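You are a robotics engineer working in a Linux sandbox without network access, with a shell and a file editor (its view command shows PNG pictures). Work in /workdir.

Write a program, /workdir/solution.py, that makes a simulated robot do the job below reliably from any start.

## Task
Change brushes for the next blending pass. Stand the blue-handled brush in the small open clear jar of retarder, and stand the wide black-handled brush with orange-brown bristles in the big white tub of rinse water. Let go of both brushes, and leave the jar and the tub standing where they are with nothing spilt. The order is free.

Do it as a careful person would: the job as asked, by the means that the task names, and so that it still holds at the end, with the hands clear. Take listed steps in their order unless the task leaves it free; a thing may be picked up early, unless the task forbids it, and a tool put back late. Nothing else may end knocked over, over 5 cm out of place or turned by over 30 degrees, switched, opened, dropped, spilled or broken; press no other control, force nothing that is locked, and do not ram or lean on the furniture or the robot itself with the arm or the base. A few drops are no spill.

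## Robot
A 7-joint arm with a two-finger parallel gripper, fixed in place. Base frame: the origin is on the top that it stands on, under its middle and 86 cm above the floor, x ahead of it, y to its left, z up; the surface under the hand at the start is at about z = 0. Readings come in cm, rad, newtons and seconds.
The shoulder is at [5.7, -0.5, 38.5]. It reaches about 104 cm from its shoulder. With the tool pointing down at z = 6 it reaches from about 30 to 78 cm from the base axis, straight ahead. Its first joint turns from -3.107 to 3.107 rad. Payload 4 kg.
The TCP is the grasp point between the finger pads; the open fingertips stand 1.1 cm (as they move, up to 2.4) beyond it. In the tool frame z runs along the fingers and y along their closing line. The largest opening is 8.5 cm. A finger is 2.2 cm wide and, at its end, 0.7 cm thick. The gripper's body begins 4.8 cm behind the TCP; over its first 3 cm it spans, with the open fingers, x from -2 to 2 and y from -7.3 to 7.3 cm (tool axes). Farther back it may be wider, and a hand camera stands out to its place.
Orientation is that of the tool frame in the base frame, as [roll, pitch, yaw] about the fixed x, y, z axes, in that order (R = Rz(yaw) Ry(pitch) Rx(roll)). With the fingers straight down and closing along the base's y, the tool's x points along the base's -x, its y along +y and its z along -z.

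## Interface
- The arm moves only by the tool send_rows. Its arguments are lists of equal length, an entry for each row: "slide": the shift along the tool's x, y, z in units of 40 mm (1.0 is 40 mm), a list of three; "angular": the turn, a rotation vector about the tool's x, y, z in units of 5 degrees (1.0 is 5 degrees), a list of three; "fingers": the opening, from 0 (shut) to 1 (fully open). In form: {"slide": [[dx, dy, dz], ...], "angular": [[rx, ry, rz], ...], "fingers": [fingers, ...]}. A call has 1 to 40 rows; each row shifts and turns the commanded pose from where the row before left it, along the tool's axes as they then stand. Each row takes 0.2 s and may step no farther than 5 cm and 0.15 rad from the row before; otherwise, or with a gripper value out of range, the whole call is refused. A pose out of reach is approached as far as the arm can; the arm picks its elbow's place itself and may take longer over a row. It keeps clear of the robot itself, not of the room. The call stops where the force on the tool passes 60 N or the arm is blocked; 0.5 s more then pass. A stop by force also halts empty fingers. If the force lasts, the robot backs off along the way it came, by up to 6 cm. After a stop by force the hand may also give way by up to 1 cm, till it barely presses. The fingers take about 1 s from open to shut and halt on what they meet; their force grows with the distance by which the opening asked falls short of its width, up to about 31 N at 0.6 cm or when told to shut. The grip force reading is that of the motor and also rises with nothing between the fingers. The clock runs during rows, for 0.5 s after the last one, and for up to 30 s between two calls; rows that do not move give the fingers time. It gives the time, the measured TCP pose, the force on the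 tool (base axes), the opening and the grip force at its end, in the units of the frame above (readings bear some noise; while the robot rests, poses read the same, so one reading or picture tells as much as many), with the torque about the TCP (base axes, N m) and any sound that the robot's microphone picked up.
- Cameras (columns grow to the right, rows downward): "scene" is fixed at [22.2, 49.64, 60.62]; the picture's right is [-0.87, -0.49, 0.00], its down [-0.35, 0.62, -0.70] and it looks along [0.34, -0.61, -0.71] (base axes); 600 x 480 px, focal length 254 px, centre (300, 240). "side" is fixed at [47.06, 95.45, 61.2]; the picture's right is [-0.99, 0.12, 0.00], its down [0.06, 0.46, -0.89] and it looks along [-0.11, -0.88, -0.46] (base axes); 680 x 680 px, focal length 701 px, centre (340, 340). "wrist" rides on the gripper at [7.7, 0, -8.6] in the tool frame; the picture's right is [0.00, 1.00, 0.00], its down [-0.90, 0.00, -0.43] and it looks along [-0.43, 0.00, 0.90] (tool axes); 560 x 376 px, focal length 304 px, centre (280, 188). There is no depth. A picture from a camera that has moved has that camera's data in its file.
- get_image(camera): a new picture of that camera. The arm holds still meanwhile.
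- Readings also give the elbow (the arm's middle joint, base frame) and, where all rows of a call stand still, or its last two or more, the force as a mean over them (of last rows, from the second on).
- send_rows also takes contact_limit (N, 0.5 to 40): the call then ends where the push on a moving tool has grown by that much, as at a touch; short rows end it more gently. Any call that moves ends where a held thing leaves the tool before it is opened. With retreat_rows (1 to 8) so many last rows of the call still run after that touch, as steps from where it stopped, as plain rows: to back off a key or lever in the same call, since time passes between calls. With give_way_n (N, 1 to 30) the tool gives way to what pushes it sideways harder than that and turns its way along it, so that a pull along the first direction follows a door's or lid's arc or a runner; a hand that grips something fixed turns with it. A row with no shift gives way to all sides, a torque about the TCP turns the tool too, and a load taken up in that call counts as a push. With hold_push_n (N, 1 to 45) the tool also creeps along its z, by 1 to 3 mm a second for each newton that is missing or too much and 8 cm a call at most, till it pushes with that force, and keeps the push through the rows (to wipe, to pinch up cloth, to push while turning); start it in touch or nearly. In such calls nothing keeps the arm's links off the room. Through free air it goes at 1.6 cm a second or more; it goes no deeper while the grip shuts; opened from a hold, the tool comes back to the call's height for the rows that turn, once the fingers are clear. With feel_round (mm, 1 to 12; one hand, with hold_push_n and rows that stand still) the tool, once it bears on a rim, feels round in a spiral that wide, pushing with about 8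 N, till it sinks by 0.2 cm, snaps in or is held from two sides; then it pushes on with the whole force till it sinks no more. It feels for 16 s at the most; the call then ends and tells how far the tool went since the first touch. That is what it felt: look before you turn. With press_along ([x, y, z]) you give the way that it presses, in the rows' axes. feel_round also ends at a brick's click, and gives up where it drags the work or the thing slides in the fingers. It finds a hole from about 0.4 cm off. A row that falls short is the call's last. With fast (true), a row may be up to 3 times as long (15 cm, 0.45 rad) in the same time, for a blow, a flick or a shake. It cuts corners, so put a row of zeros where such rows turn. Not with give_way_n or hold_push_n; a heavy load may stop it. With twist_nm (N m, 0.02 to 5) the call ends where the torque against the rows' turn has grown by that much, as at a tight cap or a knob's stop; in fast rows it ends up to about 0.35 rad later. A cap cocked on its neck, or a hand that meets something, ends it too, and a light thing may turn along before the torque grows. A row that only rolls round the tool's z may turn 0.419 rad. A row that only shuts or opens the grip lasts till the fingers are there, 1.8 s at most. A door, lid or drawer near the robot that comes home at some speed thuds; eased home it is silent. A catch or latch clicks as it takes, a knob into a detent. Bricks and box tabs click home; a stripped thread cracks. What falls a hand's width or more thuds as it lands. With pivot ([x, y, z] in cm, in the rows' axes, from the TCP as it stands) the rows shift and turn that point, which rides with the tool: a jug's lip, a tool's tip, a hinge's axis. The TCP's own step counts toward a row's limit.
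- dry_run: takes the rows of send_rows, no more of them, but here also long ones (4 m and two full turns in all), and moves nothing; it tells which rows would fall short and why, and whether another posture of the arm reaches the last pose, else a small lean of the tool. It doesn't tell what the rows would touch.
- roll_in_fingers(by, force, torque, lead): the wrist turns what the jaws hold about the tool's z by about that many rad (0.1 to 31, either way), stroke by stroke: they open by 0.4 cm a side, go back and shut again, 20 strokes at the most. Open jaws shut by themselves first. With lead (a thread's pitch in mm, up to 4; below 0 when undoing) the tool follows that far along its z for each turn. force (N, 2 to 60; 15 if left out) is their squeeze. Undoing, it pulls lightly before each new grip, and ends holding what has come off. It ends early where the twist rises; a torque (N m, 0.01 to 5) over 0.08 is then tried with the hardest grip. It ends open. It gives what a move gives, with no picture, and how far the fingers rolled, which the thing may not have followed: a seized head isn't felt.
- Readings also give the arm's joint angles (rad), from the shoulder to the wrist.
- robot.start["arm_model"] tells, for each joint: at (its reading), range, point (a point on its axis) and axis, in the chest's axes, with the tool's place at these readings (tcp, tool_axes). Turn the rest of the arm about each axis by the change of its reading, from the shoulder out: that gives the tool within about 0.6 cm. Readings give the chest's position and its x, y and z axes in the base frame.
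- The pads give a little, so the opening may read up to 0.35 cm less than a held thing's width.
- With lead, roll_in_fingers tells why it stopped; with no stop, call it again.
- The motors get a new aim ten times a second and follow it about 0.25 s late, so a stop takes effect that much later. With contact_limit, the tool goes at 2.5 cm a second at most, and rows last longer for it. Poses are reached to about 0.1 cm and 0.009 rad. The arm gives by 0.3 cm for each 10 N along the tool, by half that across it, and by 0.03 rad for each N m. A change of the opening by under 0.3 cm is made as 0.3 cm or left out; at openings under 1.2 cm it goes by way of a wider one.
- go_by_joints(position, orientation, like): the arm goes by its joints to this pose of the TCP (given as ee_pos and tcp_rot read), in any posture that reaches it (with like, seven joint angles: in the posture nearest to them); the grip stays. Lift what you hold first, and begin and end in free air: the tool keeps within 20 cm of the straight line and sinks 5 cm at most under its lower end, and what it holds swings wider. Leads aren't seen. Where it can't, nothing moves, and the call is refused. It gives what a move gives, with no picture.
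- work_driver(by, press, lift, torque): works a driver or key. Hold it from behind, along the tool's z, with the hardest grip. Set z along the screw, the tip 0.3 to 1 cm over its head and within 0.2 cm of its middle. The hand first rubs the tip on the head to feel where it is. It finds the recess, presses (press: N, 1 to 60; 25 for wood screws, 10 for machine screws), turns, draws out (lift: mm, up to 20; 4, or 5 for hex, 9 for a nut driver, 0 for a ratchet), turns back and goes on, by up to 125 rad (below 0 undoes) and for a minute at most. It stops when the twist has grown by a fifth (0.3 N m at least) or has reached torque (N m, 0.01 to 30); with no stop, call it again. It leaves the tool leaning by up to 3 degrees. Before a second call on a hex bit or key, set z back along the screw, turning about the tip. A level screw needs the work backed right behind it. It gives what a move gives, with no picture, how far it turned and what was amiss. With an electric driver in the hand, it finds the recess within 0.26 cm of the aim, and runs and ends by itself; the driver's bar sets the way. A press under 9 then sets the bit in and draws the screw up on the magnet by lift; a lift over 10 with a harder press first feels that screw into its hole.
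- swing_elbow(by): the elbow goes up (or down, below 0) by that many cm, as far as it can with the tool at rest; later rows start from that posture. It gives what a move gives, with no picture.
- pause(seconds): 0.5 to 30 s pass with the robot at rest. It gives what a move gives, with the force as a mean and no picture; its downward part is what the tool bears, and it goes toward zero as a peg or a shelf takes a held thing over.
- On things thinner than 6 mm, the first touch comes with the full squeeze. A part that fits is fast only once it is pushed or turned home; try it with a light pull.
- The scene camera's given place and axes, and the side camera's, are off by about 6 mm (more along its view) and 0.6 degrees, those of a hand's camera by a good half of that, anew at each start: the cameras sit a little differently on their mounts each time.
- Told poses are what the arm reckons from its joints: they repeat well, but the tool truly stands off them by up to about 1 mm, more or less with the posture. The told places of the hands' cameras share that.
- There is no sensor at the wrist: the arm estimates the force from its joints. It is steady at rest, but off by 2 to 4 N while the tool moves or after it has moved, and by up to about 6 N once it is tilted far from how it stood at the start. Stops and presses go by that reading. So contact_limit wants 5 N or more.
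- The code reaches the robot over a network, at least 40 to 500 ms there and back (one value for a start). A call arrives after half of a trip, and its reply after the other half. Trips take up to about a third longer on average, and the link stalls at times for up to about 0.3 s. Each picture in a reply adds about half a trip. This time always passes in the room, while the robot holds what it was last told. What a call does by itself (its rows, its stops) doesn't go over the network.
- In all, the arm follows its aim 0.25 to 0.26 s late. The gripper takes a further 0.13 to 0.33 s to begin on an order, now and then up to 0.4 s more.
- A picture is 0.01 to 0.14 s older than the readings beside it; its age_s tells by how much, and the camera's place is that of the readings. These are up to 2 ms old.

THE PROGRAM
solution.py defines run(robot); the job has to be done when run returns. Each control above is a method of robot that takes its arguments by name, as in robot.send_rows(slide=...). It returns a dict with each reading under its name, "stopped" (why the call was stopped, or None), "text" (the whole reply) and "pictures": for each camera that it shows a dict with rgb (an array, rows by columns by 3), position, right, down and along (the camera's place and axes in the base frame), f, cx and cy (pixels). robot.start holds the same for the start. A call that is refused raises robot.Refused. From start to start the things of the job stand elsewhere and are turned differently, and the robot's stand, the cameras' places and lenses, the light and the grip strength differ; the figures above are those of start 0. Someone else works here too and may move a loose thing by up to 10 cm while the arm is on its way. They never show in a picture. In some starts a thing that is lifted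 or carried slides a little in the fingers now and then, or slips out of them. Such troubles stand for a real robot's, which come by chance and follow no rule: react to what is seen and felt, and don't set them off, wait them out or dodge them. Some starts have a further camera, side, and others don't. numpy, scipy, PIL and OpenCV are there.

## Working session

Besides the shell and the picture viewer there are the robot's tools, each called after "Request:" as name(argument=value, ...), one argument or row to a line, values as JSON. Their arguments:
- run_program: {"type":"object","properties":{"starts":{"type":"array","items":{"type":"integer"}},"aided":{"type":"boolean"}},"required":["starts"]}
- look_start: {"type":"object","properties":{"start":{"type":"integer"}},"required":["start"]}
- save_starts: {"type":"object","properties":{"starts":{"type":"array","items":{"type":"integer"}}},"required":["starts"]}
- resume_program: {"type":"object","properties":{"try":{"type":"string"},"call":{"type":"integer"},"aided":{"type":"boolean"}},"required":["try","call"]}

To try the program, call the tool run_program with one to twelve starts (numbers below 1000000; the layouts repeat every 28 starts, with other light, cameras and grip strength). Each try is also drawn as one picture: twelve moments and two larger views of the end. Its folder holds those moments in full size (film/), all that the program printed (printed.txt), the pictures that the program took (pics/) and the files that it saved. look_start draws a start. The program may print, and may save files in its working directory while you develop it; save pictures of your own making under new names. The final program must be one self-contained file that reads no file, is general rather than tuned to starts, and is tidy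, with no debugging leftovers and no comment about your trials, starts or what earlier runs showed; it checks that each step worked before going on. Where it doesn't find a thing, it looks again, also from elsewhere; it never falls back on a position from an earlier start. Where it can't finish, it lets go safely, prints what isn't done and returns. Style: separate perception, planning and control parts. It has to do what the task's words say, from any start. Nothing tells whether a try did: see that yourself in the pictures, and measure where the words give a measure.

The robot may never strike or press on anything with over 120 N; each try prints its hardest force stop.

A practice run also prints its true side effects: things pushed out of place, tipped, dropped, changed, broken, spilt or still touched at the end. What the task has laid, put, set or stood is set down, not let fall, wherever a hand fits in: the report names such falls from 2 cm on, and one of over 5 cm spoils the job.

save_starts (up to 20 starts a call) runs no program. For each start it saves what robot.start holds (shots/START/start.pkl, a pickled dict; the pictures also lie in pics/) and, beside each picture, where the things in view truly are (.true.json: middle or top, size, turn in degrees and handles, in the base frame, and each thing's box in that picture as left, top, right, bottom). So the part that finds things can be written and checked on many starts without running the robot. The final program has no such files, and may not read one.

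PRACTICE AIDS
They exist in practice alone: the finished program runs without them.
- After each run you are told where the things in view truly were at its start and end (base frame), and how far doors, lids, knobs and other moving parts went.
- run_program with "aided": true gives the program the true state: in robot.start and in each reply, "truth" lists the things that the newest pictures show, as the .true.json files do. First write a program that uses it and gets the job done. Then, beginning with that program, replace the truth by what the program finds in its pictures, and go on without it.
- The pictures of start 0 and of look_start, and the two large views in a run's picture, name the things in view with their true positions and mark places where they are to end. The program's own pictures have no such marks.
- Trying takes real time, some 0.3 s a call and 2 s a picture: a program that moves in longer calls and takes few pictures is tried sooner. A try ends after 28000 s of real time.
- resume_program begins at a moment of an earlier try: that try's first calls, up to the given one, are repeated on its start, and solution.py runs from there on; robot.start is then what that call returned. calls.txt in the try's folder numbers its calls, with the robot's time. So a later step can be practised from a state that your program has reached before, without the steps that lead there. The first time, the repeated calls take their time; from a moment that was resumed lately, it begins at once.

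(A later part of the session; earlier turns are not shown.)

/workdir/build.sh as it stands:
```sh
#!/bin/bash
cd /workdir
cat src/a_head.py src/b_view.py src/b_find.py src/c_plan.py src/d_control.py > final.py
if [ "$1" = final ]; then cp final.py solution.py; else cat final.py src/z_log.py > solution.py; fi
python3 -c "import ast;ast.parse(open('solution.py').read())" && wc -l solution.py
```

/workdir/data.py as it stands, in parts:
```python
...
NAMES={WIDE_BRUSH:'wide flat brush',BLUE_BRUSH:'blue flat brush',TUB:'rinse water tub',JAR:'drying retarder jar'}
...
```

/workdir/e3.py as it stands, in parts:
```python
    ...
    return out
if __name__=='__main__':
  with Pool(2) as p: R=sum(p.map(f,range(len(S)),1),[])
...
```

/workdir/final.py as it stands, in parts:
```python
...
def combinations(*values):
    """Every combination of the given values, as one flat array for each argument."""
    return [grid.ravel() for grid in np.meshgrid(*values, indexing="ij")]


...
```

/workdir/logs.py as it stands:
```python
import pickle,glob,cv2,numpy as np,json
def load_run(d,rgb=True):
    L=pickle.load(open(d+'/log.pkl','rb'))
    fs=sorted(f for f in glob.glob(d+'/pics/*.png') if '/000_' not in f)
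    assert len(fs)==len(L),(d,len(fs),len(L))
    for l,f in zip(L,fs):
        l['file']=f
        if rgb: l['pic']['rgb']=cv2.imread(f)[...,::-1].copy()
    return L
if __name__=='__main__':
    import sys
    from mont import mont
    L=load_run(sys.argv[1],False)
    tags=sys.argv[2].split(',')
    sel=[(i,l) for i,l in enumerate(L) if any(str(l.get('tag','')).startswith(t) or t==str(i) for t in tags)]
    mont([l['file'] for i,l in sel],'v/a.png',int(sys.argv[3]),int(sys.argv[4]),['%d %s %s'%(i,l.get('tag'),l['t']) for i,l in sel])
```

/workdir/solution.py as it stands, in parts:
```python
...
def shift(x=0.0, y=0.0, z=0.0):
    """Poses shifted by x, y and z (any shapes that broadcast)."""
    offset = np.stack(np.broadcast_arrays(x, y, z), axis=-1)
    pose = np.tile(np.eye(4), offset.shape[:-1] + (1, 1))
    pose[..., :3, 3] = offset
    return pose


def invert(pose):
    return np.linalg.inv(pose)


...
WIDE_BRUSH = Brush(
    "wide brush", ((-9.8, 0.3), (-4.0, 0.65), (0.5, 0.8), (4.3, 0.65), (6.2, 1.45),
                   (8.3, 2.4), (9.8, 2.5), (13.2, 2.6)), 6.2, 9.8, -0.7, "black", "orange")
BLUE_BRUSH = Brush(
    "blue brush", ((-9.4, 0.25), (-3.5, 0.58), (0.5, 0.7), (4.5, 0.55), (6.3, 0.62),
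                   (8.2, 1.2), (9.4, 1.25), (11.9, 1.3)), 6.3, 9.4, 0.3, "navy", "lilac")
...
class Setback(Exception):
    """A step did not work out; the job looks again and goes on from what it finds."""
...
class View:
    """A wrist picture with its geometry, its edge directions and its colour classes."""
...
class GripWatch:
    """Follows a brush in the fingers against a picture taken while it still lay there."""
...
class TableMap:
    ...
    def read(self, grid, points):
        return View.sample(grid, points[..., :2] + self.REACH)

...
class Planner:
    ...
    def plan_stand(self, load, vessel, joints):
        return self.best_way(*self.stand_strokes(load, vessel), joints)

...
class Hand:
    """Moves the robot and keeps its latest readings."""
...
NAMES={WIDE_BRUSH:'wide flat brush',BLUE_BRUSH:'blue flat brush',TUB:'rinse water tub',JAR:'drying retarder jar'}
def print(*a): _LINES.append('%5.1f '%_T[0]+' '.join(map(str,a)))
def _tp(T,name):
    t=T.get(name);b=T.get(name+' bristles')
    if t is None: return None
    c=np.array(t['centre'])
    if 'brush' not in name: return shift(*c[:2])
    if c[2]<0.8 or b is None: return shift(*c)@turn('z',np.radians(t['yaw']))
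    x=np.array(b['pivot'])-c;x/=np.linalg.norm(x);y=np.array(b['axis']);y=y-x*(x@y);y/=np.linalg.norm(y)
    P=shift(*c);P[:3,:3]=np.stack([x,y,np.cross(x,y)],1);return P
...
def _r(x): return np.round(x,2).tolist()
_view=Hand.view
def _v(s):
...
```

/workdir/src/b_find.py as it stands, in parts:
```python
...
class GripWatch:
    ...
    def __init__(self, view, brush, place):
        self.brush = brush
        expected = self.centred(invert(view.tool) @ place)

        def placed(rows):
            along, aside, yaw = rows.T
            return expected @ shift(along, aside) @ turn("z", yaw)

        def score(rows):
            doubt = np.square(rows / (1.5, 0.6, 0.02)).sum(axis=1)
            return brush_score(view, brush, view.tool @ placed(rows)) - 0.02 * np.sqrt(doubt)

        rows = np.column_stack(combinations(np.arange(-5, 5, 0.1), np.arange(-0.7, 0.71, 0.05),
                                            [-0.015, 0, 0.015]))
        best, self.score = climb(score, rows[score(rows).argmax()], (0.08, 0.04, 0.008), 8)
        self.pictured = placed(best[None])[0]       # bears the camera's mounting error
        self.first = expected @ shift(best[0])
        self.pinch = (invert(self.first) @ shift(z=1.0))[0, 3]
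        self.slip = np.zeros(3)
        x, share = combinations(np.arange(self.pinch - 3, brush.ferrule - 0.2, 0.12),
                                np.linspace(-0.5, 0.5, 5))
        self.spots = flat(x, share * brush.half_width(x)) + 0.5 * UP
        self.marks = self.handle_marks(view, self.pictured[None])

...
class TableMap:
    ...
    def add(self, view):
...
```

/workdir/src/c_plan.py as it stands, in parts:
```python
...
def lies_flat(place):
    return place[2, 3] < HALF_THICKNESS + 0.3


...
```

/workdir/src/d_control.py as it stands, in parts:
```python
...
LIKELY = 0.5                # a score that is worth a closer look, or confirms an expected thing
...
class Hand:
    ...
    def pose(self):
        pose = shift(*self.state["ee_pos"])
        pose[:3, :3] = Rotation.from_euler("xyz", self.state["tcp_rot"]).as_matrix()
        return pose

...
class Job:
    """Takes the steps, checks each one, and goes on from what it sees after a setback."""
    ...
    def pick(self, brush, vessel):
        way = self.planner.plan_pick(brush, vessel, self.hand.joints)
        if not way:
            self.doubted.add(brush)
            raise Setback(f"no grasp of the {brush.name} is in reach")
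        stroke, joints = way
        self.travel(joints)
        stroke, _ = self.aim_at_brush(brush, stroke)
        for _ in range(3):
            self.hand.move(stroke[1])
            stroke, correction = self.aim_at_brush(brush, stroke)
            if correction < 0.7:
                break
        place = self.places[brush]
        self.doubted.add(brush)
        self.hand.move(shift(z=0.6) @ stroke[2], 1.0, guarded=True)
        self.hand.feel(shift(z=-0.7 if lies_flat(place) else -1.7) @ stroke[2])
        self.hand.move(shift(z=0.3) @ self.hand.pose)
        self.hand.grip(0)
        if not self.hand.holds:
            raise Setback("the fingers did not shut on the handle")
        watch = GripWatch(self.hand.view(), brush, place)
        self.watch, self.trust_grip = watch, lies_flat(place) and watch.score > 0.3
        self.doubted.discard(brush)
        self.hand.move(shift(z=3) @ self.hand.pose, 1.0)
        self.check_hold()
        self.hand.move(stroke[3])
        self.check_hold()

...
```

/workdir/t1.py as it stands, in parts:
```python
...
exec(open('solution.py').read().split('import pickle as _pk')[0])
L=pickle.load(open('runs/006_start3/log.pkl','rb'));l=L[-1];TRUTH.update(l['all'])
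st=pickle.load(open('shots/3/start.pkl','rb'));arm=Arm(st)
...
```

Request:
run_program(
  starts=[101,102,103,104,105,106,107,108,109,110,111,112],
  aided=true,
)

```text
start 101: the program ran to its end; ended at 178 s after 111 calls; force stops 0; side effects: none; picture: runs/010_start101/film.png
truly, at the start (base frame, cm): blue flat brush middle [39.6, 36.1, 0.6], turned 113.0 degrees; drying retarder jar middle [74.9, 60.3, 4.1], turned -70.0 degrees; wide flat brush middle [25.2, 21.2, 0.6], turned -81.0 degrees; rinse water tub middle [73.3, -13.7, 5.9], turned 135.0 degrees; blue flat brush bristles middle [35.4, 45.7, 0.4], turned to 0.4 degrees (shut 0.0, open 55.0)
truly, at the end (base frame, cm): blue flat brush middle [77.9, 61.9, 10.9], turned -152.0 degrees; drying retarder jar middle [74.9, 60.3, 4.1], turned -70.0 degrees; wide flat brush middle [75.8, -17.1, 11.6], turned 126.0 degrees; rinse water tub middle [73.3, -13.7, 5.9], turned 135.0 degrees; blue flat brush bristles middle [73.3, 59.3, 1.8], turned to 0.7 degrees (shut 0.0, open 55.0)
truly, parts that move: blue flat brush bristles turns from 0 (shut) to 55 (open) degrees: 0.4 at the start, -0 to 0.7 on the way, 0.7 at the end; mist bottle button slides from 0 (shut) to 6 (open) mm: -0 at the start, -0 to -0 on the way, -0 at the end; glasses left arm turns from 0 (shut) to 77 (open) degrees: -0 at the start, -0 to -0 on the way, -0 at the end; glasses right arm turns from 0 (shut) to 87 (open) degrees: 0 at the start, 0 to 0 on the way, 0 at the end; wide flat brush bristles turns from 0 (shut) to 55 (open) degrees: 0.6 at the start, -12.9 to 0.6 on the way, -0 at the end
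 41.1 Setback: the wide brush is not where it was seen.
 87.8 The wide brush stands in the rinse tub.
110.7 The blue brush slipped out.
132.0 The blue brush slipped out.
177.6 The blue brush stands in the retarder jar.

start 102: the program ran to its end; ended at 234 s after 104 calls; force stops 0; side effects: none; picture: runs/010_start102/film.png
truly, at the start (base frame, cm): blue flat brush middle [27.2, 34.5, 0.6], turned -38.0 degrees; drying retarder jar middle [40.9, 47.6, 4.1], turned -166.0 degrees; wide flat brush middle [36.9, 12.9, 0.6], turned 38.0 degrees; rinse water tub middle [67.2, -12.9, 5.9], turned -61.0 degrees; striped study canvas middle [38.2, -14.8, 0.9], turned -129.0 degrees; mist bottle button middle [68.7, 3.1, 9.7], slid to -0.0 (shut 0.0, open 0.6); mist bottle pump head middle [68.7, 3.1, 4.7], turned 115.0 degrees; cobalt blue tube cap middle [39.2, 0.3, 2.0], turned -117.0 degrees; cobalt blue paint tube middle [42.5, 5.8, 1.1], turned -117.0 degrees; primary yellow tube cap middle [26.4, -9.9, 2.0], turned -123.0 degrees; primary yellow paint tube middle [30.3, -4.8, 1.1], turned -123.0 degrees; mist bottle middle [68.7, 3.1, 3.7], turned 115.0 degrees
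truly, at the end (base frame, cm): blue flat brush middle [40.2, 50.9, 10.9], turned -77.0 degrees; drying retarder jar middle [40.9, 47.6, 4.1], turned -166.0 degrees; wide flat brush middle [70.1, -16.0, 11.6], turned 133.0 degrees; rinse water tub middle [67.3, -12.9, 5.9], turned -61.0 degrees; blue flat brush bristles middle [41.4, 45.8, 1.8], turned to 0.8 degrees (shut 0.0, open 55.0)
truly, parts that move: mist bottle button slides from 0 (shut) to 6 (open) mm: -0 at the start, -0 to -0 on the way, -0 at the end; glasses left arm turns from 0 (shut) to 77 (open) degrees: -0 at the start, -0 to -0 on the way, -0 at the end; glasses right arm turns from 0 (shut) to 87 (open) degrees: 0 at the start, 0 to 0 on the way, 0 at the end; blue flat brush bristles turns from 0 (shut) to 55 (open) degrees: 0.4 at the start, -19.2 to 0.8 on the way, 0.8 at the end; wide flat brush bristles turns from 0 (shut) to 55 (open) degrees: 0.6 at the start, -28.1 to 0.6 on the way, -0 at the end
 68.4 Setback: the fingers did not shut on the handle.
168.3 The wide brush stands in the rinse tub.
233.1 The blue brush stands in the retarder jar.

start 103: the program ran to its end; ended at 166 s after 83 calls; force stops 0; side effects: none; picture: runs/010_start103/film.png
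truly, at the start (base frame, cm): blue flat brush middle [54.3, -0.9, 0.6], turned -58.0 degrees; drying retarder jar middle [87.0, -14.0, 4.1], turned -56.0 degrees; wide flat brush middle [37.5, -7.4, 0.6], turned -116.0 degrees; rinse water tub middle [32.2, -68.5, 5.9], turned 179.0 degrees; blue flat brush bristles middle [59.8, -9.8, 0.4], turned to 0.4 degrees (shut 0.0, open 55.0); clear plastic wrapper middle [53.4, -34.8, 1.1], its own corners [[64.2, -34.0, 0.0], [48.5, -25.1, 0.3], [42.6, -35.7, 0.0], [57.9, -44.5, 0.0]], 87% lying open; wide flat brush bristles middle [32.5, -17.7, 0.6], turned to 0.6 degrees (shut 0.0, open 55.0)
truly, at the end (base frame, cm): blue flat brush middle [90.3, -14.8, 10.9], turned 168.0 degrees; drying retarder jar middle [87.0, -14.0, 4.1], turned -56.0 degrees; wide flat brush middle [32.4, -72.8, 11.6], turned 94.0 degrees; rinse water tub middle [32.2, -68.5, 5.9], turned 179.0 degrees; blue flat brush bristles middle [85.2, -13.7, 1.8], turned to 0.8 degrees (shut 0.0, open 55.0)
truly, parts that move: blue flat brush bristles turns from 0 (shut) to 55 (open) degrees: 0.4 at the start, 0 to 0.8 on the way, 0.8 at the end; wide flat brush bristles turns from 0 (shut) to 55 (open) degrees: 0.6 at the start, -9.8 to 0.6 on the way, -0 at the end; mist bottle button slides from 0 (shut) to 6 (open) mm: -0 at the start, -0 to -0 on the way, -0 at the end; glasses left arm turns from 0 (shut) to 77 (open) degrees: -0 at the start, -0 to -0 on the way, -0 at the end; glasses right arm turns from 0 (shut) to 87 (open) degrees: 0 at the start, 0 to 0 on the way, 0 at the end
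 98.1 The wide brush stands in the rinse tub.
114.3 Setback: the blue brush is not where it was seen.
166.1 The blue brush stands in the retarder jar.

start 104: the program ran to its end; ended at 171 s after 90 calls; force stops 0; side effects: none; picture: runs/010_start104/film.png
truly, at the start (base frame, cm): blue flat brush middle [42.3, 37.3, 0.6], turned 13.0 degrees; drying retarder jar middle [48.9, 52.2, 4.1], turned -9.0 degrees; wide flat brush middle [24.5, 16.7, 0.6], turned 49.0 degrees; rinse water tub middle [73.0, -19.4, 5.9], turned -99.0 degrees; mist bottle button middle [72.3, -0.4, 9.7], slid to -0.0 (shut 0.0, open 0.6); cobalt blue tube cap middle [42.7, -3.3, 2.0], turned -117.0 degrees; cobalt blue paint tube middle [46.0, 2.3, 1.1], turned -117.0 degrees; mist bottle pump head middle [72.3, -0.4, 4.7], turned 115.0 degrees
truly, at the end (base frame, cm): blue flat brush middle [48.4, 55.5, 11.0], turned -80.0 degrees; drying retarder jar middle [48.9, 52.2, 4.1], turned -10.0 degrees; wide flat brush middle [75.7, -22.6, 11.6], turned 133.0 degrees; rinse water tub middle [73.0, -19.4, 5.9], turned -100.0 degrees; blue flat brush bristles middle [49.4, 50.4, 1.8], turned to 0.7 degrees (shut 0.0, open 55.0)
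truly, parts that move: mist bottle button slides from 0 (shut) to 6 (open) mm: -0 at the start, -0 to -0 on the way, -0 at the end; glasses left arm turns from 0 (shut) to 77 (open) degrees: -0 at the start, -0 to -0 on the way, -0 at the end; glasses right arm turns from 0 (shut) to 87 (open) degrees: 0 at the start, 0 to 0 on the way, 0 at the end; blue flat brush bristles turns from 0 (shut) to 55 (open) degrees: 0.4 at the start, -18.2 to 0.7 on the way, 0.7 at the end; wide flat brush bristles turns from 0 (shut) to 55 (open) degrees: 0.6 at the start, -21.9 to 0.6 on the way, 0.1 at the end
120.9 The wide brush stands in the rinse tub.
170.9 The blue brush stands in the retarder jar.

start 105: the program ran to its end; ended at 291 s after 149 calls; force stops 0; side effects: none; picture: runs/010_start105/film.png
truly, at the start (base frame, cm): blue flat brush middle [48.3, 44.0, 0.6], turned 127.0 degrees; drying retarder jar middle [53.8, 58.8, 4.1], turned 29.0 degrees; wide flat brush middle [27.8, 11.6, 0.6], turned 65.0 degrees; rinse water tub middle [75.2, -19.4, 5.9], turned -163.0 degrees; mist bottle button middle [72.3, -0.4, 9.7], slid to -0.0 (shut 0.0, open 0.6); striped study canvas middle [41.7, -18.4, 0.9], turned -129.0 degrees; cobalt blue tube cap middle [42.7, -3.3, 2.0], turned -117.0 degrees; mist bottle pump head middle [72.3, -0.4, 4.7], turned 115.0 degrees; cobalt blue paint tube middle [46.0, 2.3, 1.1], turned -117.0 degrees; primary yellow paint tube middle [33.8, -8.3, 1.1], turned -123.0 degrees; primary yellow tube cap middle [29.9, -13.4, 2.0], turned -123.0 degrees; mist bottle middle [72.3, -0.4, 3.7], turned 115.0 degrees; primary red paint tube middle [26.8, -5.5, 1.1], turned -135.0 degrees; primary red tube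 cap middle [22.0, -9.7, 2.0], turned -135.0 degrees
truly, at the end (base frame, cm): blue flat brush middle [57.0, 59.9, 10.9], turned -161.0 degrees; drying retarder jar middle [53.8, 58.8, 4.1], turned 29.0 degrees; wide flat brush middle [78.1, -22.5, 11.6], turned 132.0 degrees; rinse water tub middle [75.2, -19.4, 5.9], turned -163.0 degrees; blue flat brush bristles middle [52.1, 58.2, 1.8], turned to 0.9 degrees (shut 0.0, open 55.0)
truly, parts that move: mist bottle button slides from 0 (shut) to 6 (open) mm: -0 at the start, -0 to -0 on the way, -0 at the end; glasses left arm turns from 0 (shut) to 77 (open) degrees: -0 at the start, -0 to -0 on the way, -0 at the end; glasses right arm turns from 0 (shut) to 87 (open) degrees: 0 at the start, 0 to 0 on the way, 0 at the end; blue flat brush bristles turns from 0 (shut) to 55 (open) degrees: 0.4 at the start, -28.7 to 0.9 on the way, 0.9 at the end; wide flat brush bristles turns from 0 (shut) to 55 (open) degrees: 0.6 at the start, -21.3 to 0.6 on the way, 0.1 at the end
 66.2 The wide brush slipped out.
 92.8 The wide brush slipped out.
118.8 The wide brush slipped out.
146.0 The wide brush slipped out.
238.6 The wide brush stands in the rinse tub.
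290.4 The blue brush stands in the retarder jar.

start 106: the program ran to its end; ended at 285 s after 174 calls; force stops 0; side effects: none; picture: runs/010_start106/film.png
truly, at the start (base frame, cm): blue flat brush middle [27.3, 28.5, 0.6], turned 74.0 degrees; drying retarder jar middle [58.0, 54.2, 4.1], turned -37.0 degrees; wide flat brush middle [40.8, 40.3, 0.6], turned -49.0 degrees; rinse water tub middle [68.3, -12.7, 5.9], turned -145.0 degrees; blue flat brush bristles middle [30.1, 38.6, 0.4], turned to 0.4 degrees (shut 0.0, open 55.0); wide flat brush bristles middle [48.3, 31.7, 0.6], turned to 0.6 degrees (shut 0.0, open 55.0)
truly, at the end (base frame, cm): blue flat brush middle [61.0, 56.0, 10.9], turned -147.0 degrees; drying retarder jar middle [58.0, 54.2, 4.1], turned -37.0 degrees; wide flat brush middle [69.1, -8.6, 11.6], turned -99.0 degrees; rinse water tub middle [68.4, -12.8, 5.9], turned -144.0 degrees; blue flat brush bristles middle [56.6, 53.1, 1.8], turned to 0.7 degrees (shut 0.0, open 55.0); clear plastic wrapper middle [65.9, 23.8, 1.1], its own corners [[72.9, 32.0, 0.0], [55.6, 27.2, 0.3], [58.9, 15.5, 0.0], [76.0, 20.1, 0.0]], 87% lying open
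truly, parts that move: blue flat brush bristles turns from 0 (shut) to 55 (open) degrees: 0.4 at the start, -22.4 to 0.7 on the way, 0.7 at the end; wide flat brush bristles turns from 0 (shut) to 55 (open) degrees: 0.6 at the start, -26.7 to 0.6 on the way, -0.1 at the end; mist bottle button slides from 0 (shut) to 6 (open) mm: -0 at the start, -0 to -0 on the way, -0 at the end; glasses left arm turns from 0 (shut) to 77 (open) degrees: -0 at the start, -0 to -0 on the way, -0 at the end; glasses right arm turns from 0 (shut) to 87 (open) degrees: 0 at the start, 0 to 0 on the way, 0 at the end
 44.6 Setback: the wide brush is not where it was seen.
 67.3 The wide brush slipped out.
 89.7 The wide brush slipped out.
110.9 The wide brush slipped out.
133.2 The wide brush slipped out.
154.9 The wide brush slipped out.
183.0 Setback: the brush has shifted in the fingers.
208.3 The wide brush stands in the rinse tub.
235.2 The blue brush slipped out.
284.3 The blue brush stands in the retarder jar.

start 107: the program ran to its end; ended at 211 s after 130 calls; force stops 0; side effects: none; picture: runs/010_start107/film.png
truly, at the start (base frame, cm): blue flat brush middle [47.9, 49.2, 0.6], turned 58.0 degrees; drying retarder jar middle [64.1, 64.4, 4.1], turned -147.0 degrees; wide flat brush middle [33.5, 13.8, 0.6], turned 160.0 degrees; rinse water tub middle [76.3, -17.6, 5.9], turned -133.0 degrees
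truly, at the end (base frame, cm): blue flat brush middle [65.9, 67.4, 10.9], turned -122.0 degrees; drying retarder jar middle [64.1, 64.4, 4.1], turned -147.0 degrees; wide flat brush middle [79.4, -20.5, 11.6], turned 138.0 degrees; rinse water tub middle [76.3, -17.6, 5.9], turned -134.0 degrees; blue flat brush bristles middle [63.1, 62.9, 1.8], turned to 0.6 degrees (shut 0.0, open 55.0)
truly, parts that move: mist bottle button slides from 0 (shut) to 6 (open) mm: -0 at the start, -0 to -0 on the way, -0 at the end; glasses left arm turns from 0 (shut) to 77 (open) degrees: -0 at the start, -0 to -0 on the way, -0 at the end; glasses right arm turns from 0 (shut) to 87 (open) degrees: 0 at the start, 0 to 0 on the way, 0 at the end; blue flat brush bristles turns from 0 (shut) to 55 (open) degrees: 0.4 at the start, -44.1 to 0.6 on the way, 0.6 at the end; wide flat brush bristles turns from 0 (shut) to 55 (open) degrees: 0.6 at the start, -32.7 to 0.6 on the way, 0.1 at the end
 49.5 The wide brush slipped out.
 70.8 The wide brush slipped out.
 92.6 The wide brush slipped out.
113.8 The wide brush slipped out.
159.9 The wide brush stands in the rinse tub.
210.8 The blue brush stands in the retarder jar.

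start 108: the program ran to its end; ended at 136 s after 68 calls; force stops 0; side effects: none; picture: runs/010_start108/film.png
truly, at the start (base frame, cm): blue flat brush middle [47.9, 35.4, 0.6], turned -77.0 degrees; drying retarder jar middle [61.3, 44.6, 4.1], turned 82.0 degrees; wide flat brush middle [36.1, 17.6, 0.6], turned 88.0 degrees; rinse water tub middle [71.3, -15.3, 5.9], turned -129.0 degrees; cobalt blue paint tube middle [46.0, 2.3, 1.1], turned -117.0 degrees; cobalt blue tube cap middle [42.7, -3.3, 2.0], turned -117.0 degrees; mist bottle button middle [72.3, -0.4, 9.7], slid to -0.0 (shut 0.0, open 0.6)
truly, at the end (base frame, cm): blue flat brush middle [61.8, 48.0, 10.9], turned -97.0 degrees; drying retarder jar middle [61.3, 44.6, 4.1], turned 82.0 degrees; wide flat brush middle [75.1, -17.0, 11.6], turned 156.0 degrees; rinse water tub middle [71.3, -15.3, 5.9], turned -129.0 degrees; blue flat brush bristles middle [61.2, 42.8, 1.8], turned to 0.8 degrees (shut 0.0, open 55.0)
truly, parts that move: mist bottle button slides from 0 (shut) to 6 (open) mm: -0 at the start, -0 to -0 on the way, -0 at the end; glasses left arm turns from 0 (shut) to 77 (open) degrees: -0 at the start, -0 to -0 on the way, -0 at the end; glasses right arm turns from 0 (shut) to 87 (open) degrees: 0 at the start, 0 to 0 on the way, 0 at the end; blue flat brush bristles turns from 0 (shut) to 55 (open) degrees: 0.4 at the start, -8 to 0.8 on the way, 0.8 at the end; wide flat brush bristles turns from 0 (shut) to 55 (open) degrees: 0.6 at the start, -13.8 to 0.6 on the way, 0.2 at the end
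 87.8 The wide brush stands in the rinse tub.
135.3 The blue brush stands in the retarder jar.

start 109: the program ran to its end; ended at 210 s after 108 calls; force stops 0; side effects: none; picture: runs/010_start109/film.png
truly, at the start (base frame, cm): blue flat brush middle [58.2, 56.1, 0.6], turned -107.0 degrees; drying retarder jar middle [50.0, 42.8, 4.1], turned 30.0 degrees; wide flat brush middle [34.7, 15.7, 0.6], turned -137.0 degrees; rinse water tub middle [73.5, -24.6, 5.9], turned -142.0 degrees; blue flat brush bristles middle [55.3, 46.0, 0.4], turned to 0.4 degrees (shut 0.0, open 55.0); clear plastic wrapper middle [65.9, 16.7, 1.1], its own corners [[72.9, 24.9, 0.0], [55.6, 20.1, 0.3], [58.9, 8.4, 0.0], [76.0, 13.0, 0.0]], 87% lying open; wide flat brush bristles middle [26.4, 7.8, 0.6], turned to 0.6 degrees (shut 0.0, open 55.0)
truly, at the end (base frame, cm): blue flat brush middle [49.9, 46.2, 10.9], turned -87.0 degrees; drying retarder jar middle [50.0, 42.8, 4.1], turned 30.0 degrees; wide flat brush middle [76.0, -28.1, 11.6], turned 124.0 degrees; rinse water tub middle [73.5, -24.6, 5.9], turned -142.0 degrees; blue flat brush bristles middle [50.2, 40.9, 1.8], turned to 0.8 degrees (shut 0.0, open 55.0)
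truly, parts that move: blue flat brush bristles turns from 0 (shut) to 55 (open) degrees: 0.4 at the start, -22.3 to 0.8 on the way, 0.8 at the end; wide flat brush bristles turns from 0 (shut) to 55 (open) degrees: 0.6 at the start, -25.9 to 0.6 on the way, -0 at the end; mist bottle button slides from 0 (shut) to 6 (open) mm: -0 at the start, -0 to -0 on the way, -0 at the end; glasses left arm turns from 0 (shut) to 77 (open) degrees: -0 at the start, -0 to -0 on the way, -0 at the end; glasses right arm turns from 0 (shut) to 87 (open) degrees: 0 at the start, 0 to 0 on the way, 0 at the end
 58.4 The wide brush slipped out.
109.8 The wide brush stands in the rinse tub.
209.8 The blue brush stands in the retarder jar.

start 110: the program ran to its end; ended at 228 s after 111 calls; force stops 0; side effects: none; picture: runs/010_start110/film.png
truly, at the start (base frame, cm): blue flat brush middle [54.3, 46.4, 0.6], turned 147.0 degrees; drying retarder jar middle [43.1, 38.8, 4.1], turned -175.0 degrees; wide flat brush middle [39.0, 17.9, 0.6], turned 18.0 degrees; rinse water tub middle [75.9, -16.6, 5.9], turned -78.0 degrees; striped study canvas middle [41.7, -18.4, 0.9], turned -129.0 degrees; cobalt blue tube cap middle [42.7, -3.3, 2.0], turned -117.0 degrees; primary yellow tube cap middle [29.9, -13.4, 2.0], turned -123.0 degrees; primary yellow paint tube middle [33.8, -8.3, 1.1], turned -123.0 degrees; cobalt blue paint tube middle [46.0, 2.3, 1.1], turned -117.0 degrees
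truly, at the end (base frame, cm): blue flat brush middle [41.1, 41.5, 10.9], turned -52.0 degrees; drying retarder jar middle [43.1, 38.8, 4.1], turned -175.0 degrees; wide flat brush middle [78.7, -19.8, 11.6], turned 133.0 degrees; rinse water tub middle [75.9, -16.6, 5.9], turned -78.0 degrees; blue flat brush bristles middle [44.4, 37.4, 1.8], turned to 0.7 degrees (shut 0.0, open 55.0)
truly, parts that move: mist bottle button slides from 0 (shut) to 6 (open) mm: -0 at the start, -0 to -0 on the way, -0 at the end; wide flat brush bristles turns from 0 (shut) to 55 (open) degrees: 0.6 at the start, -18.4 to 0.6 on the way, 0.2 at the end; glasses left arm turns from 0 (shut) to 77 (open) degrees: -0 at the start, -0 to -0 on the way, -0 at the end; glasses right arm turns from 0 (shut) to 87 (open) degrees: 0 at the start, 0 to 0 on the way, 0 at the end; blue flat brush bristles turns from 0 (shut) to 55 (open) degrees: 0.4 at the start, -19.2 to 0.7 on the way, 0.7 at the end
127.9 The wide brush stands in the rinse tub.
227.4 The blue brush stands in the retarder jar.

start 111: the program ran to its end; ended at 176 s after 105 calls; force stops 0; side effects: none; picture: runs/010_start111/film.png
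truly, at the start (base frame, cm): blue flat brush middle [17.1, -20.0, 0.6], turned -91.0 degrees; drying retarder jar middle [8.1, 32.6, 4.1], turned 148.0 degrees; wide flat brush middle [-1.2, -39.3, 0.6], turned 36.0 degrees; rinse water tub middle [65.8, -26.2, 5.9], turned 3.0 degrees; mist bottle button middle [51.4, -19.2, 9.7], slid to -0.0 (shut 0.0, open 0.6); mist bottle pump head middle [51.4, -19.2, 4.7], turned 160.0 degrees; clear plastic wrapper middle [34.8, -6.6, 1.1], its own corners [[34.0, 4.2, 0.0], [25.1, -11.5, 0.3], [35.7, -17.4, 0.0], [44.5, -2.1, 0.0]], 87% lying open; black canvas label middle [42.6, -12.5, 0.1], its own corners [[43.9, -3.6, 0.8], [35.6, -18.4, 0.0], [41.2, -21.5, 0.0], [49.5, -6.7, 0.9]], 100% lying open; mist bottle middle [51.4, -19.2, 3.7], turned 160.0 degrees; blue canvas middle [52.2, 15.0, 1.8], turned -49.0 degrees
truly, at the end (base frame, cm): blue flat brush middle [4.7, 32.4, 10.9], turned 6.0 degrees; drying retarder jar middle [8.1, 32.6, 4.1], turned 148.0 degrees; wide flat brush middle [67.3, -30.2, 11.6], turned 109.0 degrees; rinse water tub middle [65.8, -26.2, 5.9], turned 3.0 degrees; blue flat brush bristles middle [9.9, 33.0, 1.8], turned to 0.8 degrees (shut 0.0, open 55.0)
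truly, parts that move: mist bottle button slides from 0 (shut) to 6 (open) mm: -0 at the start, -0 to -0 on the way, -0 at the end; glasses left arm turns from 0 (shut) to 77 (open) degrees: -0 at the start, -0 to -0 on the way, -0 at the end; glasses right arm turns from 0 (shut) to 87 (open) degrees: 0 at the start, 0 to 0 on the way, 0 at the end; wide flat brush bristles turns from 0 (shut) to 55 (open) degrees: 0.6 at the start, -22 to 0.6 on the way, 0.1 at the end; blue flat brush bristles turns from 0 (shut) to 55 (open) degrees: 0.4 at the start, -21.9 to 0.8 on the way, 0.8 at the end
 95.8 The wide brush stands in the rinse tub.
175.6 The blue brush stands in the retarder jar.

start 112: the program ran to its end; ended at 235 s after 136 calls; force stops 0; side effects: none; picture: runs/010_start112/film.png
truly, at the start (base frame, cm): blue flat brush middle [26.6, 23.8, 0.6], turned 85.0 degrees; drying retarder jar middle [57.6, 38.1, 4.1], turned -54.0 degrees; wide flat brush middle [43.5, 13.4, 0.6], turned 47.0 degrees; rinse water tub middle [73.7, -16.5, 5.9], turned -73.0 degrees; mist bottle button middle [72.3, -0.4, 9.7], slid to -0.0 (shut 0.0, open 0.6); mist bottle pump head middle [72.3, -0.4, 4.7], turned 115.0 degrees; cobalt blue paint tube middle [46.0, 2.3, 1.1], turned -117.0 degrees; cobalt blue tube cap middle [42.7, -3.3, 2.0], turned -117.0 degrees; mist bottle middle [72.3, -0.4, 3.7], turned 115.0 degrees; black canvas label middle [70.8, 10.5, 0.1], its own corners [[78.0, 15.9, 0.8], [61.7, 11.3, 0.0], [63.4, 5.1, 0.0], [79.8, 9.8, 0.9]], 100% lying open; wide flat brush bristles middle [51.1, 21.8, 0.6], turned to 0.6 degrees (shut 0.0, open 55.0); primary yellow paint tube middle [33.8, -8.3, 1.1], turned -123.0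 degrees; clear plastic wrapper middle [69.4, 20.3, 1.1], its own corners [[76.5, 28.5, 0.0], [59.1, 23.7, 0.3], [62.4, 12.0, 0.0], [79.5, 16.6, 0.0]], 87% lying open; striped study canvas middle [41.7, -18.4, 0.9], turned -129.0 degrees; primary yellow tube cap middle [29.9, -13.4, 2.0], turned -123.0 degrees; primary red paint tube middle [26.8, -5.5, 1.1], turned -135.0 degrees
truly, at the end (base frame, cm): blue flat brush middle [58.4, 41.3, 10.9], turned -103.0 degrees; drying retarder jar middle [57.6, 38.0, 4.1], turned -55.0 degrees; wide flat brush middle [77.6, -18.1, 11.6], turned 160.0 degrees; rinse water tub middle [73.6, -16.5, 5.9], turned -74.0 degrees; blue flat brush bristles middle [57.3, 36.2, 1.8], turned to 0.9 degrees (shut 0.0, open 55.0); clear plastic wrapper middle [69.4, 20.3, 1.1], its own corners [[76.5, 28.5, 0.0], [59.1, 23.7, 0.3], [62.4, 12.0, 0.0], [79.5, 16.6, 0.0]], 87% lying open
truly, parts that move: mist bottle button slides from 0 (shut) to 6 (open) mm: -0 at the start, -0 to -0 on the way, -0 at the end; wide flat brush bristles turns from 0 (shut) to 55 (open) degrees: 0.6 at the start, -35 to 0.6 on the way, -0 at the end; glasses left arm turns from 0 (shut) to 77 (open) degrees: -0 at the start, -0 to -0 on the way, -0 at the end; glasses right arm turns from 0 (shut) to 87 (open) degrees: 0 at the start, 0 to 0 on the way, 0 at the end; blue flat brush bristles turns from 0 (shut) to 55 (open) degrees: 0.4 at the start, -30.9 to 0.9 on the way, 0.9 at the end
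 82.2 The wide brush slipped out.
131.2 The wide brush stands in the rinse tub.
155.7 The blue brush slipped out.
184.4 The blue brush slipped out.
234.6 The blue brush stands in the retarder jar.
```

```bash
cd /workdir && grep -v " search " runs/010_start102/notes.txt | cut -c1-150 | head -24; echo; grep -n -B8 -A8 "shifted" runs/010_start106/notes.txt | cut -c1-150; sed -n 12,26p runs/010_start102/moves.txt | cut -c1-220
```

```text
 37.9   #5 inspect rinse tub 1.03 [67.28, -12.86, 0.0] err [0.08, 0.04, 0.0] 0.0
 43.5   #6 inspect retarder jar 1.17 [40.9, 47.86, 0.0] err [-0.0, 0.26, 0.0] 0.0
 49.5   #7 aim_at_brush wide brush 1.03 [36.66, 12.76, 0.6] err [-0.28, 0.03, 0.0] 0.4
 53.1   #8 aim_at_brush wide brush 0.81 [36.71, 12.87, 0.6] err [-0.16, 0.09, 0.0] 0.5
 56.7    TRUTH moved wide flat brush [36.9, 12.9, 0.6] [36.5, 20.3, 0.6] 38.0 22.0
 58.7   feel pick True 0.48 [-1.2, 0.5, 1.3]
 68.4 Setback: the fingers did not shut on the handle.
 71.2   #9 inspect wide brush 0.88 [36.63, 20.16, 0.6] err [0.07, -0.18, 0.0] -0.6
 75.0   #10 aim_at_brush wide brush 0.99 [36.25, 20.31, 0.6] err [-0.23, 0.1, 0.0] 0.0
 78.6   #11 aim_at_brush wide brush 0.77 [36.32, 20.34, 0.6] err [-0.15, 0.11, 0.0] 0.3
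 84.4   feel pick True 0.45 [-1.4, 0.2, 1.0]
 87.7   #12 pick held 0.71 slip [0.0, 0.0, 0.0] tip err [0.18, -0.31, 0.0]
 95.5   #13 lay_down held 1.07 slip [0.07, -0.01, -0.0] tip err [0.12, -0.14, -0.17]
103.0   feel set_down True 0.40 [-1.0, 0.8, -0.2]
116.8   #14 aim_at_brush wide brush 1.08 [46.27, 25.39, 0.6] err [0.09, -0.07, 0.0] -0.4
120.0   #15 aim_at_brush wide brush 0.92 [46.23, 25.43, 0.6] err [0.13, -0.03, 0.0] -0.4
125.9   feel pick True 0.47 [-2.2, -1.7, 2.4]
129.2   #16 pick held 0.82 slip [0.0, 0.0, 0.0] tip err [0.02, -0.08, 0.0]
140.9   #17 aim_bristles held 1.20 slip [0.01, -0.01, -0.01] tip err [0.04, 0.08, -0.1]
140.9   #17 aim_bristles rinse tub 0.83 [67.56, -12.92, 0.0] err [0.36, -0.02, 0.0] 0.0
146.3   #18 aim_bristles held 1.12 slip [-0.01, -0.01, -0.01] tip err [0.09, -0.05, -0.08]
156.9   feel stand False 0.07 [0.1, -0.5, 2.2]
156.9   #19 stand rinse tub 0.43 [67.87, -13.18, 0.0] err [0.67, -0.28, 0.0] 0.0
168.3   #20 seen_standing rinse tub 1.07 [67.38, -13.04, 0.0] err [0.08, -0.14, 0.0] 0.0

50-149.9    STOP send_rows stopped in row 4: the held thing left the tool; the commanded pose is  [] [42.34, 34.71, 5.62]
51-154.9 The wide brush slipped out.
52-157.4   #29 inspect wide brush 1.27 [43.12, 33.47, 0.6] err [0.01, -0.29, 0.0] -0.3
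53-160.5   #30 aim_at_brush wide brush 1.19 [43.28, 33.34, 0.6] err [0.22, -0.29, 0.0] -0.4
54-162.9   #31 aim_at_brush wide brush 1.06 [43.21, 33.51, 0.6] err [0.05, -0.21, 0.0] -0.3
55-167.3   feel pick False 0.40 [-1.8, -0.2, 9.6]
56-170.2   #32 pick held 0.69 slip [0.0, 0.0, 0.0] tip err [-0.03, 0.37, 0.0]
57-181.3   #33 aim_bristles held 0.95 slip [1.32, 0.16, 0.0] tip err [-0.05, 0.08, -0.17]
58:183.0 Setback: the brush has shifted in the fingers.
59-184.3   #34 aim_bristles held 0.97 slip [1.33, 0.17, 0.0] tip err [-0.06, 0.09, -0.23]
60-184.3   #34 aim_bristles rinse tub 0.71 [68.15, -12.76, 0.0] err [-0.15, -0.06, 0.0] 0.0
61-188.4   #35 aim_bristles held 0.97 slip [2.06, 0.17, -0.04] tip err [-0.07, 0.04, -0.17]
62-198.3   feel stand False 0.12 [1.6, -0.6, 5.2]
63-198.3   #36 stand rinse tub 0.42 [68.01, -12.28, 0.0] err [-0.29, 0.42, 0.0] 0.0
64-208.3   #37 seen_standing rinse tub 1.08 [68.12, -12.73, 0.0] err [-0.28, 0.07, 0.0] 0.0
65-208.3   standing 0.70
66-208.3 The wide brush stands in the rinse tub.
(58.7, 'send_rows', [38.26, 14.07, 2.57], [0.592, 1.021, 0.176, 1.772, -0.103, 0.749, 0.29], [], 4.02, [-1.2, 0.5, 1.3], "stopped in row 5: the force on the tool changed by as much as was asked; the commanded pose now li
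(59.9, 'send_rows', [38.25, 14.04, 2.9], [0.593, 1.014, 0.178, 1.773, -0.101, 0.752, 0.29], [], 4.02, [-1.8, 0.6, -1.4], None, [])
(62.2, 'send_rows', [38.26, 14.04, 2.87], [0.593, 1.014, 0.178, 1.773, -0.101, 0.752, 0.29], [], 0.0, [-1.8, 0.5, -1.6], None, [])
(63.7, 'pause', [38.26, 14.04, 2.87], [0.593, 1.014, 0.178, 1.773, -0.101, 0.752, 0.29], [], 0.0, [-1.6, 0.6, -1.6], None, [])
(66.0, 'send_rows', [38.26, 14.04, 2.87], [0.593, 1.014, 0.178, 1.773, -0.101, 0.752, 0.29], [], 4.02, [-1.6, 0.5, -1.5], None, [])
(68.4, 'send_rows', [38.22, 14.04, 16.33], [0.611, 0.726, 0.204, 1.78, -0.045, 1.03, 0.269], [], 4.02, [-1.6, 0.3, -0.9], None, [])
(71.2, 'go_by_joints', [36.87, 13.04, 32.81], [0.368, 0.119, 0.019, 2.007, -0.061, 0.958, 0.733], [0.36, 0.12, 0.0, 2.01, -0.05, 0.96, 0.72], 4.02, [-0.7, 2.2, -1.3], None, [])
(75.0, 'go_by_joints', [39.89, 21.41, 19.46], [0.922, 0.627, 0.557, 1.847, -0.407, 0.922, 0.216], [0.94, 0.65, 0.58, 1.83, -0.43, 0.93, 0.24], 4.02, [-2.4, -1.2, 0.2], None, [])
(78.6, 'send_rows', [37.67, 20.89, 7.17], [0.826, 0.845, 0.382, 1.969, -0.574, 0.579, 0.353], [], 4.02, [-1.9, -0.2, -0.2], None, [])
(82.2, 'send_rows', [37.51, 20.82, 3.34], [0.773, 0.925, 0.304, 1.972, -0.62, 0.471, 0.403], [], 4.02, [-0.3, -0.5, -0.6], None, [])
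(84.4, 'send_rows', [37.42, 20.89, 2.42], [0.77, 0.948, 0.295, 1.965, -0.625, 0.459, 0.401], [], 4.02, [-1.4, 0.2, 1.0], "stopped in row 6: the force on the tool changed by as much as was asked; the commanded pose now li
(85.5, 'send_rows', [37.5, 20.81, 2.74], [0.771, 0.941, 0.3, 1.965, -0.62, 0.468, 0.4], [], 4.02, [-1.4, 0.6, -3.2], None, [])
(87.7, 'send_rows', [37.5, 20.82, 2.73], [0.771, 0.942, 0.3, 1.963, -0.62, 0.468, 0.4], [], 1.72, [-1.6, 0.5, -3.1], None, [])
(90.2, 'send_rows', [37.47, 20.82, 5.76], [0.801, 0.871, 0.344, 1.976, -0.581, 0.532, 0.367], [], 1.72, [-1.6, 1.1, -2.6], None, [])
(92.3, 'send_rows', [37.49, 20.82, 17.16], [0.915, 0.628, 0.508, 1.944, -0.417, 0.813, 0.234], [], 1.72, [-0.8, -0.6, -3.5], None, [])
```

```bash
cd /workdir && cat data.py && cat > e4.py <<'E'
import sys,glob,pickle,numpy as np,cv2,time
from multiprocessing import Pool
exec(open('solution.py').read().split('_view=Hand.view')[0].replace("def print(*a)","def _print(*a)"))
def load(d,i,L):
    f=sorted(glob.glob(d+'/pics/*wrist.png'));f=f[len(f)-len(L):]
    p=dict(L[i]['pic']);p['rgb']=cv2.imread(f[i])[...,::-1];return View(p,L[i]['tool'],L[i]['opening'])
def one(d):
    L=pickle.load(open(d+'/log.pkl','rb'));out=[]
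    for i,e in enumerate(L):
        if e['tag']!='pick': continue
        T={t['name']:t for t in e['truth'] or []}
        c=[(np.linalg.norm(np.array(T[NAMES[b]]['centre'])-e['tool'][:3,3]),k,b) for k,b in enumerate((WIDE_BRUSH,BLUE_BRUSH)) if NAMES[b] in T]
        if not c or min(c)[0]>6: continue
        b=min(c)[2];Q=_tp(T,NAMES[b]);v=load(d,i,L)
        r=[]
        for off in (0,-8,8):
            w=GripWatch(v,b,Q@shift(off));P=v.tool@w.pose
            r.append((round(w.score,2),round((invert(Q)@P)[0,3],1)))
        out.append((d[-8:],i,b.name[:4],r))
    return out
if __name__=='__main__':
    with Pool(2) as p: R=sum(p.map(one,sorted(glob.glob(sys.argv[1]))),[])
    A=np.array([r[3] for r in R]);print(len(A))
    for k in range(3):
        bad=np.abs(A[:,k,1])>1.2
        print('off',k,'bad',bad.sum(),'bad scores',np.round(np.percentile(A[bad,k,0],[0,50,90,100]),2) if bad.any() else '', 'good scores',np.round(np.percentile(A[~bad,k,0],[0,5,50]),2) if (~bad).any() else '')
    print([ (r[0],r[1],r[2],[tuple(map(float,x)) for x in r[3]]) for r in R if abs(r[3][0][1])>1.2])
E
time python3 e4.py 'runs/009*'
```

```text
import glob,pickle,numpy as np
from logs import load_run
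exec(open('src/a_head.py').read(),globals())
NAMES={WIDE_BRUSH:'wide flat brush',BLUE_BRUSH:'blue flat brush',TUB:'rinse water tub',JAR:'drying retarder jar'}
def true_pose(T,name):
    t=T[name];c=np.array(t['centre']);b=T.get(name+' bristles')
    if 'brush' not in name: return shift(*c[:2])
    if c[2]<0.8: return shift(*c)@turn('z',np.radians(t['yaw']))
    if b is None: return None
    x=np.array(b['pivot'])-c;x/=np.linalg.norm(x);y=np.array(b['axis']);y=y-x*(x@y);y/=np.linalg.norm(y)
    P=shift(*c);P[:3,:3]=np.stack([x,y,np.cross(x,y)],1);return P
def shots():
    from tab import truth
    for s in sorted(int(f.split('/')[1]) for f in glob.glob('shots/*')):
        d=pickle.load(open(f'shots/{s}/start.pkl','rb'));T=shift(*d['ee_pos']);T[:3,:3]=Rotation.from_euler('xyz',d['tcp_rot']).as_matrix()
        yield dict(pic=d['pictures']['wrist'],tool=T,opening=8.5,tag='shot',all=truth(s),truth=[],load=None,file=f'shots/{s}/pics/000_wrist.png',run=f'shot{s}',i=0)
def items(pat='runs/00[4-9]*'):
    for d in sorted(glob.glob(pat)):
        try: L=load_run(d)
        except Exception as e: print('skip',d,e);continue
        for i,l in enumerate(L):
            l['run']=d[5:];l['i']=i
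            if 'tool' in l: yield l
37
off 0 bad 0 bad scores  good scores [0.62 0.64 0.73]
off 1 bad 37 bad scores [0.08 0.18 0.28 0.4 ] good scores 
off 2 bad 37 bad scores [0.12 0.33 0.41 0.46] good scores 
[]
real	0m13.944s
user	0m21.601s
sys	0m2.402s
```

```bash
cd /workdir && python3 - <<'E'
def sub(f,a,b):
    s=open(f).read();assert s.count(a)==1,(f,a,s.count(a));open(f,'w').write(s.replace(a,b))
F='src/b_find.py';C='src/d_control.py'
sub(F,"""        rows = np.column_stack(combinations(np.arange(-5, 5, 0.1), np.arange(-0.7, 0.71, 0.05),
                                            [-0.015, 0, 0.015]))
""","""        rows = np.column_stack(combinations(
            np.arange(-11, 11, 0.1), np.arange(-0.7, 0.71, 0.05), [-0.015, 0, 0.015]))
""")
sub(C,"lies_flat(place) and watch.score > 0.3","lies_flat(place) and watch.score > LIKELY")
E
./build.sh; time python3 e4.py 'runs/0[01][890]_*'
```

```text
1505 solution.py
96
off 0 bad 0 bad scores  good scores [0.32 0.61 0.72]
off 1 bad 1 bad scores [0.51 0.51 0.51 0.51] good scores [0.21 0.52 0.62]
off 2 bad 0 bad scores  good scores [0.23 0.52 0.62]
[]
real	1m4.296s
user	1m48.224s
sys	0m12.314s
```

```bash
cd /workdir && python3 - <<'E'
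def sub(f,a,b):
    s=open(f).read();assert s.count(a)==1,(f,a,s.count(a));open(f,'w').write(s.replace(a,b))
F='src/b_find.py';C='src/d_control.py'
sub(F,"""        self.first = expected @ shift(best[0])
""","""        self.offset = best[0]                       # along the brush, from where it was expected
        self.first = expected @ shift(self.offset)
""")
sub(C,"""        self.watch, self.trust_grip = watch""","""        if abs(watch.offset) > 2.5:
            raise Setback("the fingers shut on another part of the handle")
        self.watch, self.trust_grip = watch""")
E
./build.sh
cat > src/z_fault.py <<'E'

_done=set();_pick=Job.pick
def _p(s,b,v):
    _pick(s,b,v)
    if v not in _done and s.planner.plan_stand(s.load,v,s.hand.joints):
        _done.add(v);a=float(s.hand.pose[0,3])*7
        s.places[v]=shift(8*np.cos(a),8*np.sin(a))@s.places[v];print('FAULT vessel belief moved',_r(s.places[v][:2,3]))
Job.pick=_p
E
cat src/z_fault.py >> solution.py
```

```text
1508 solution.py
```

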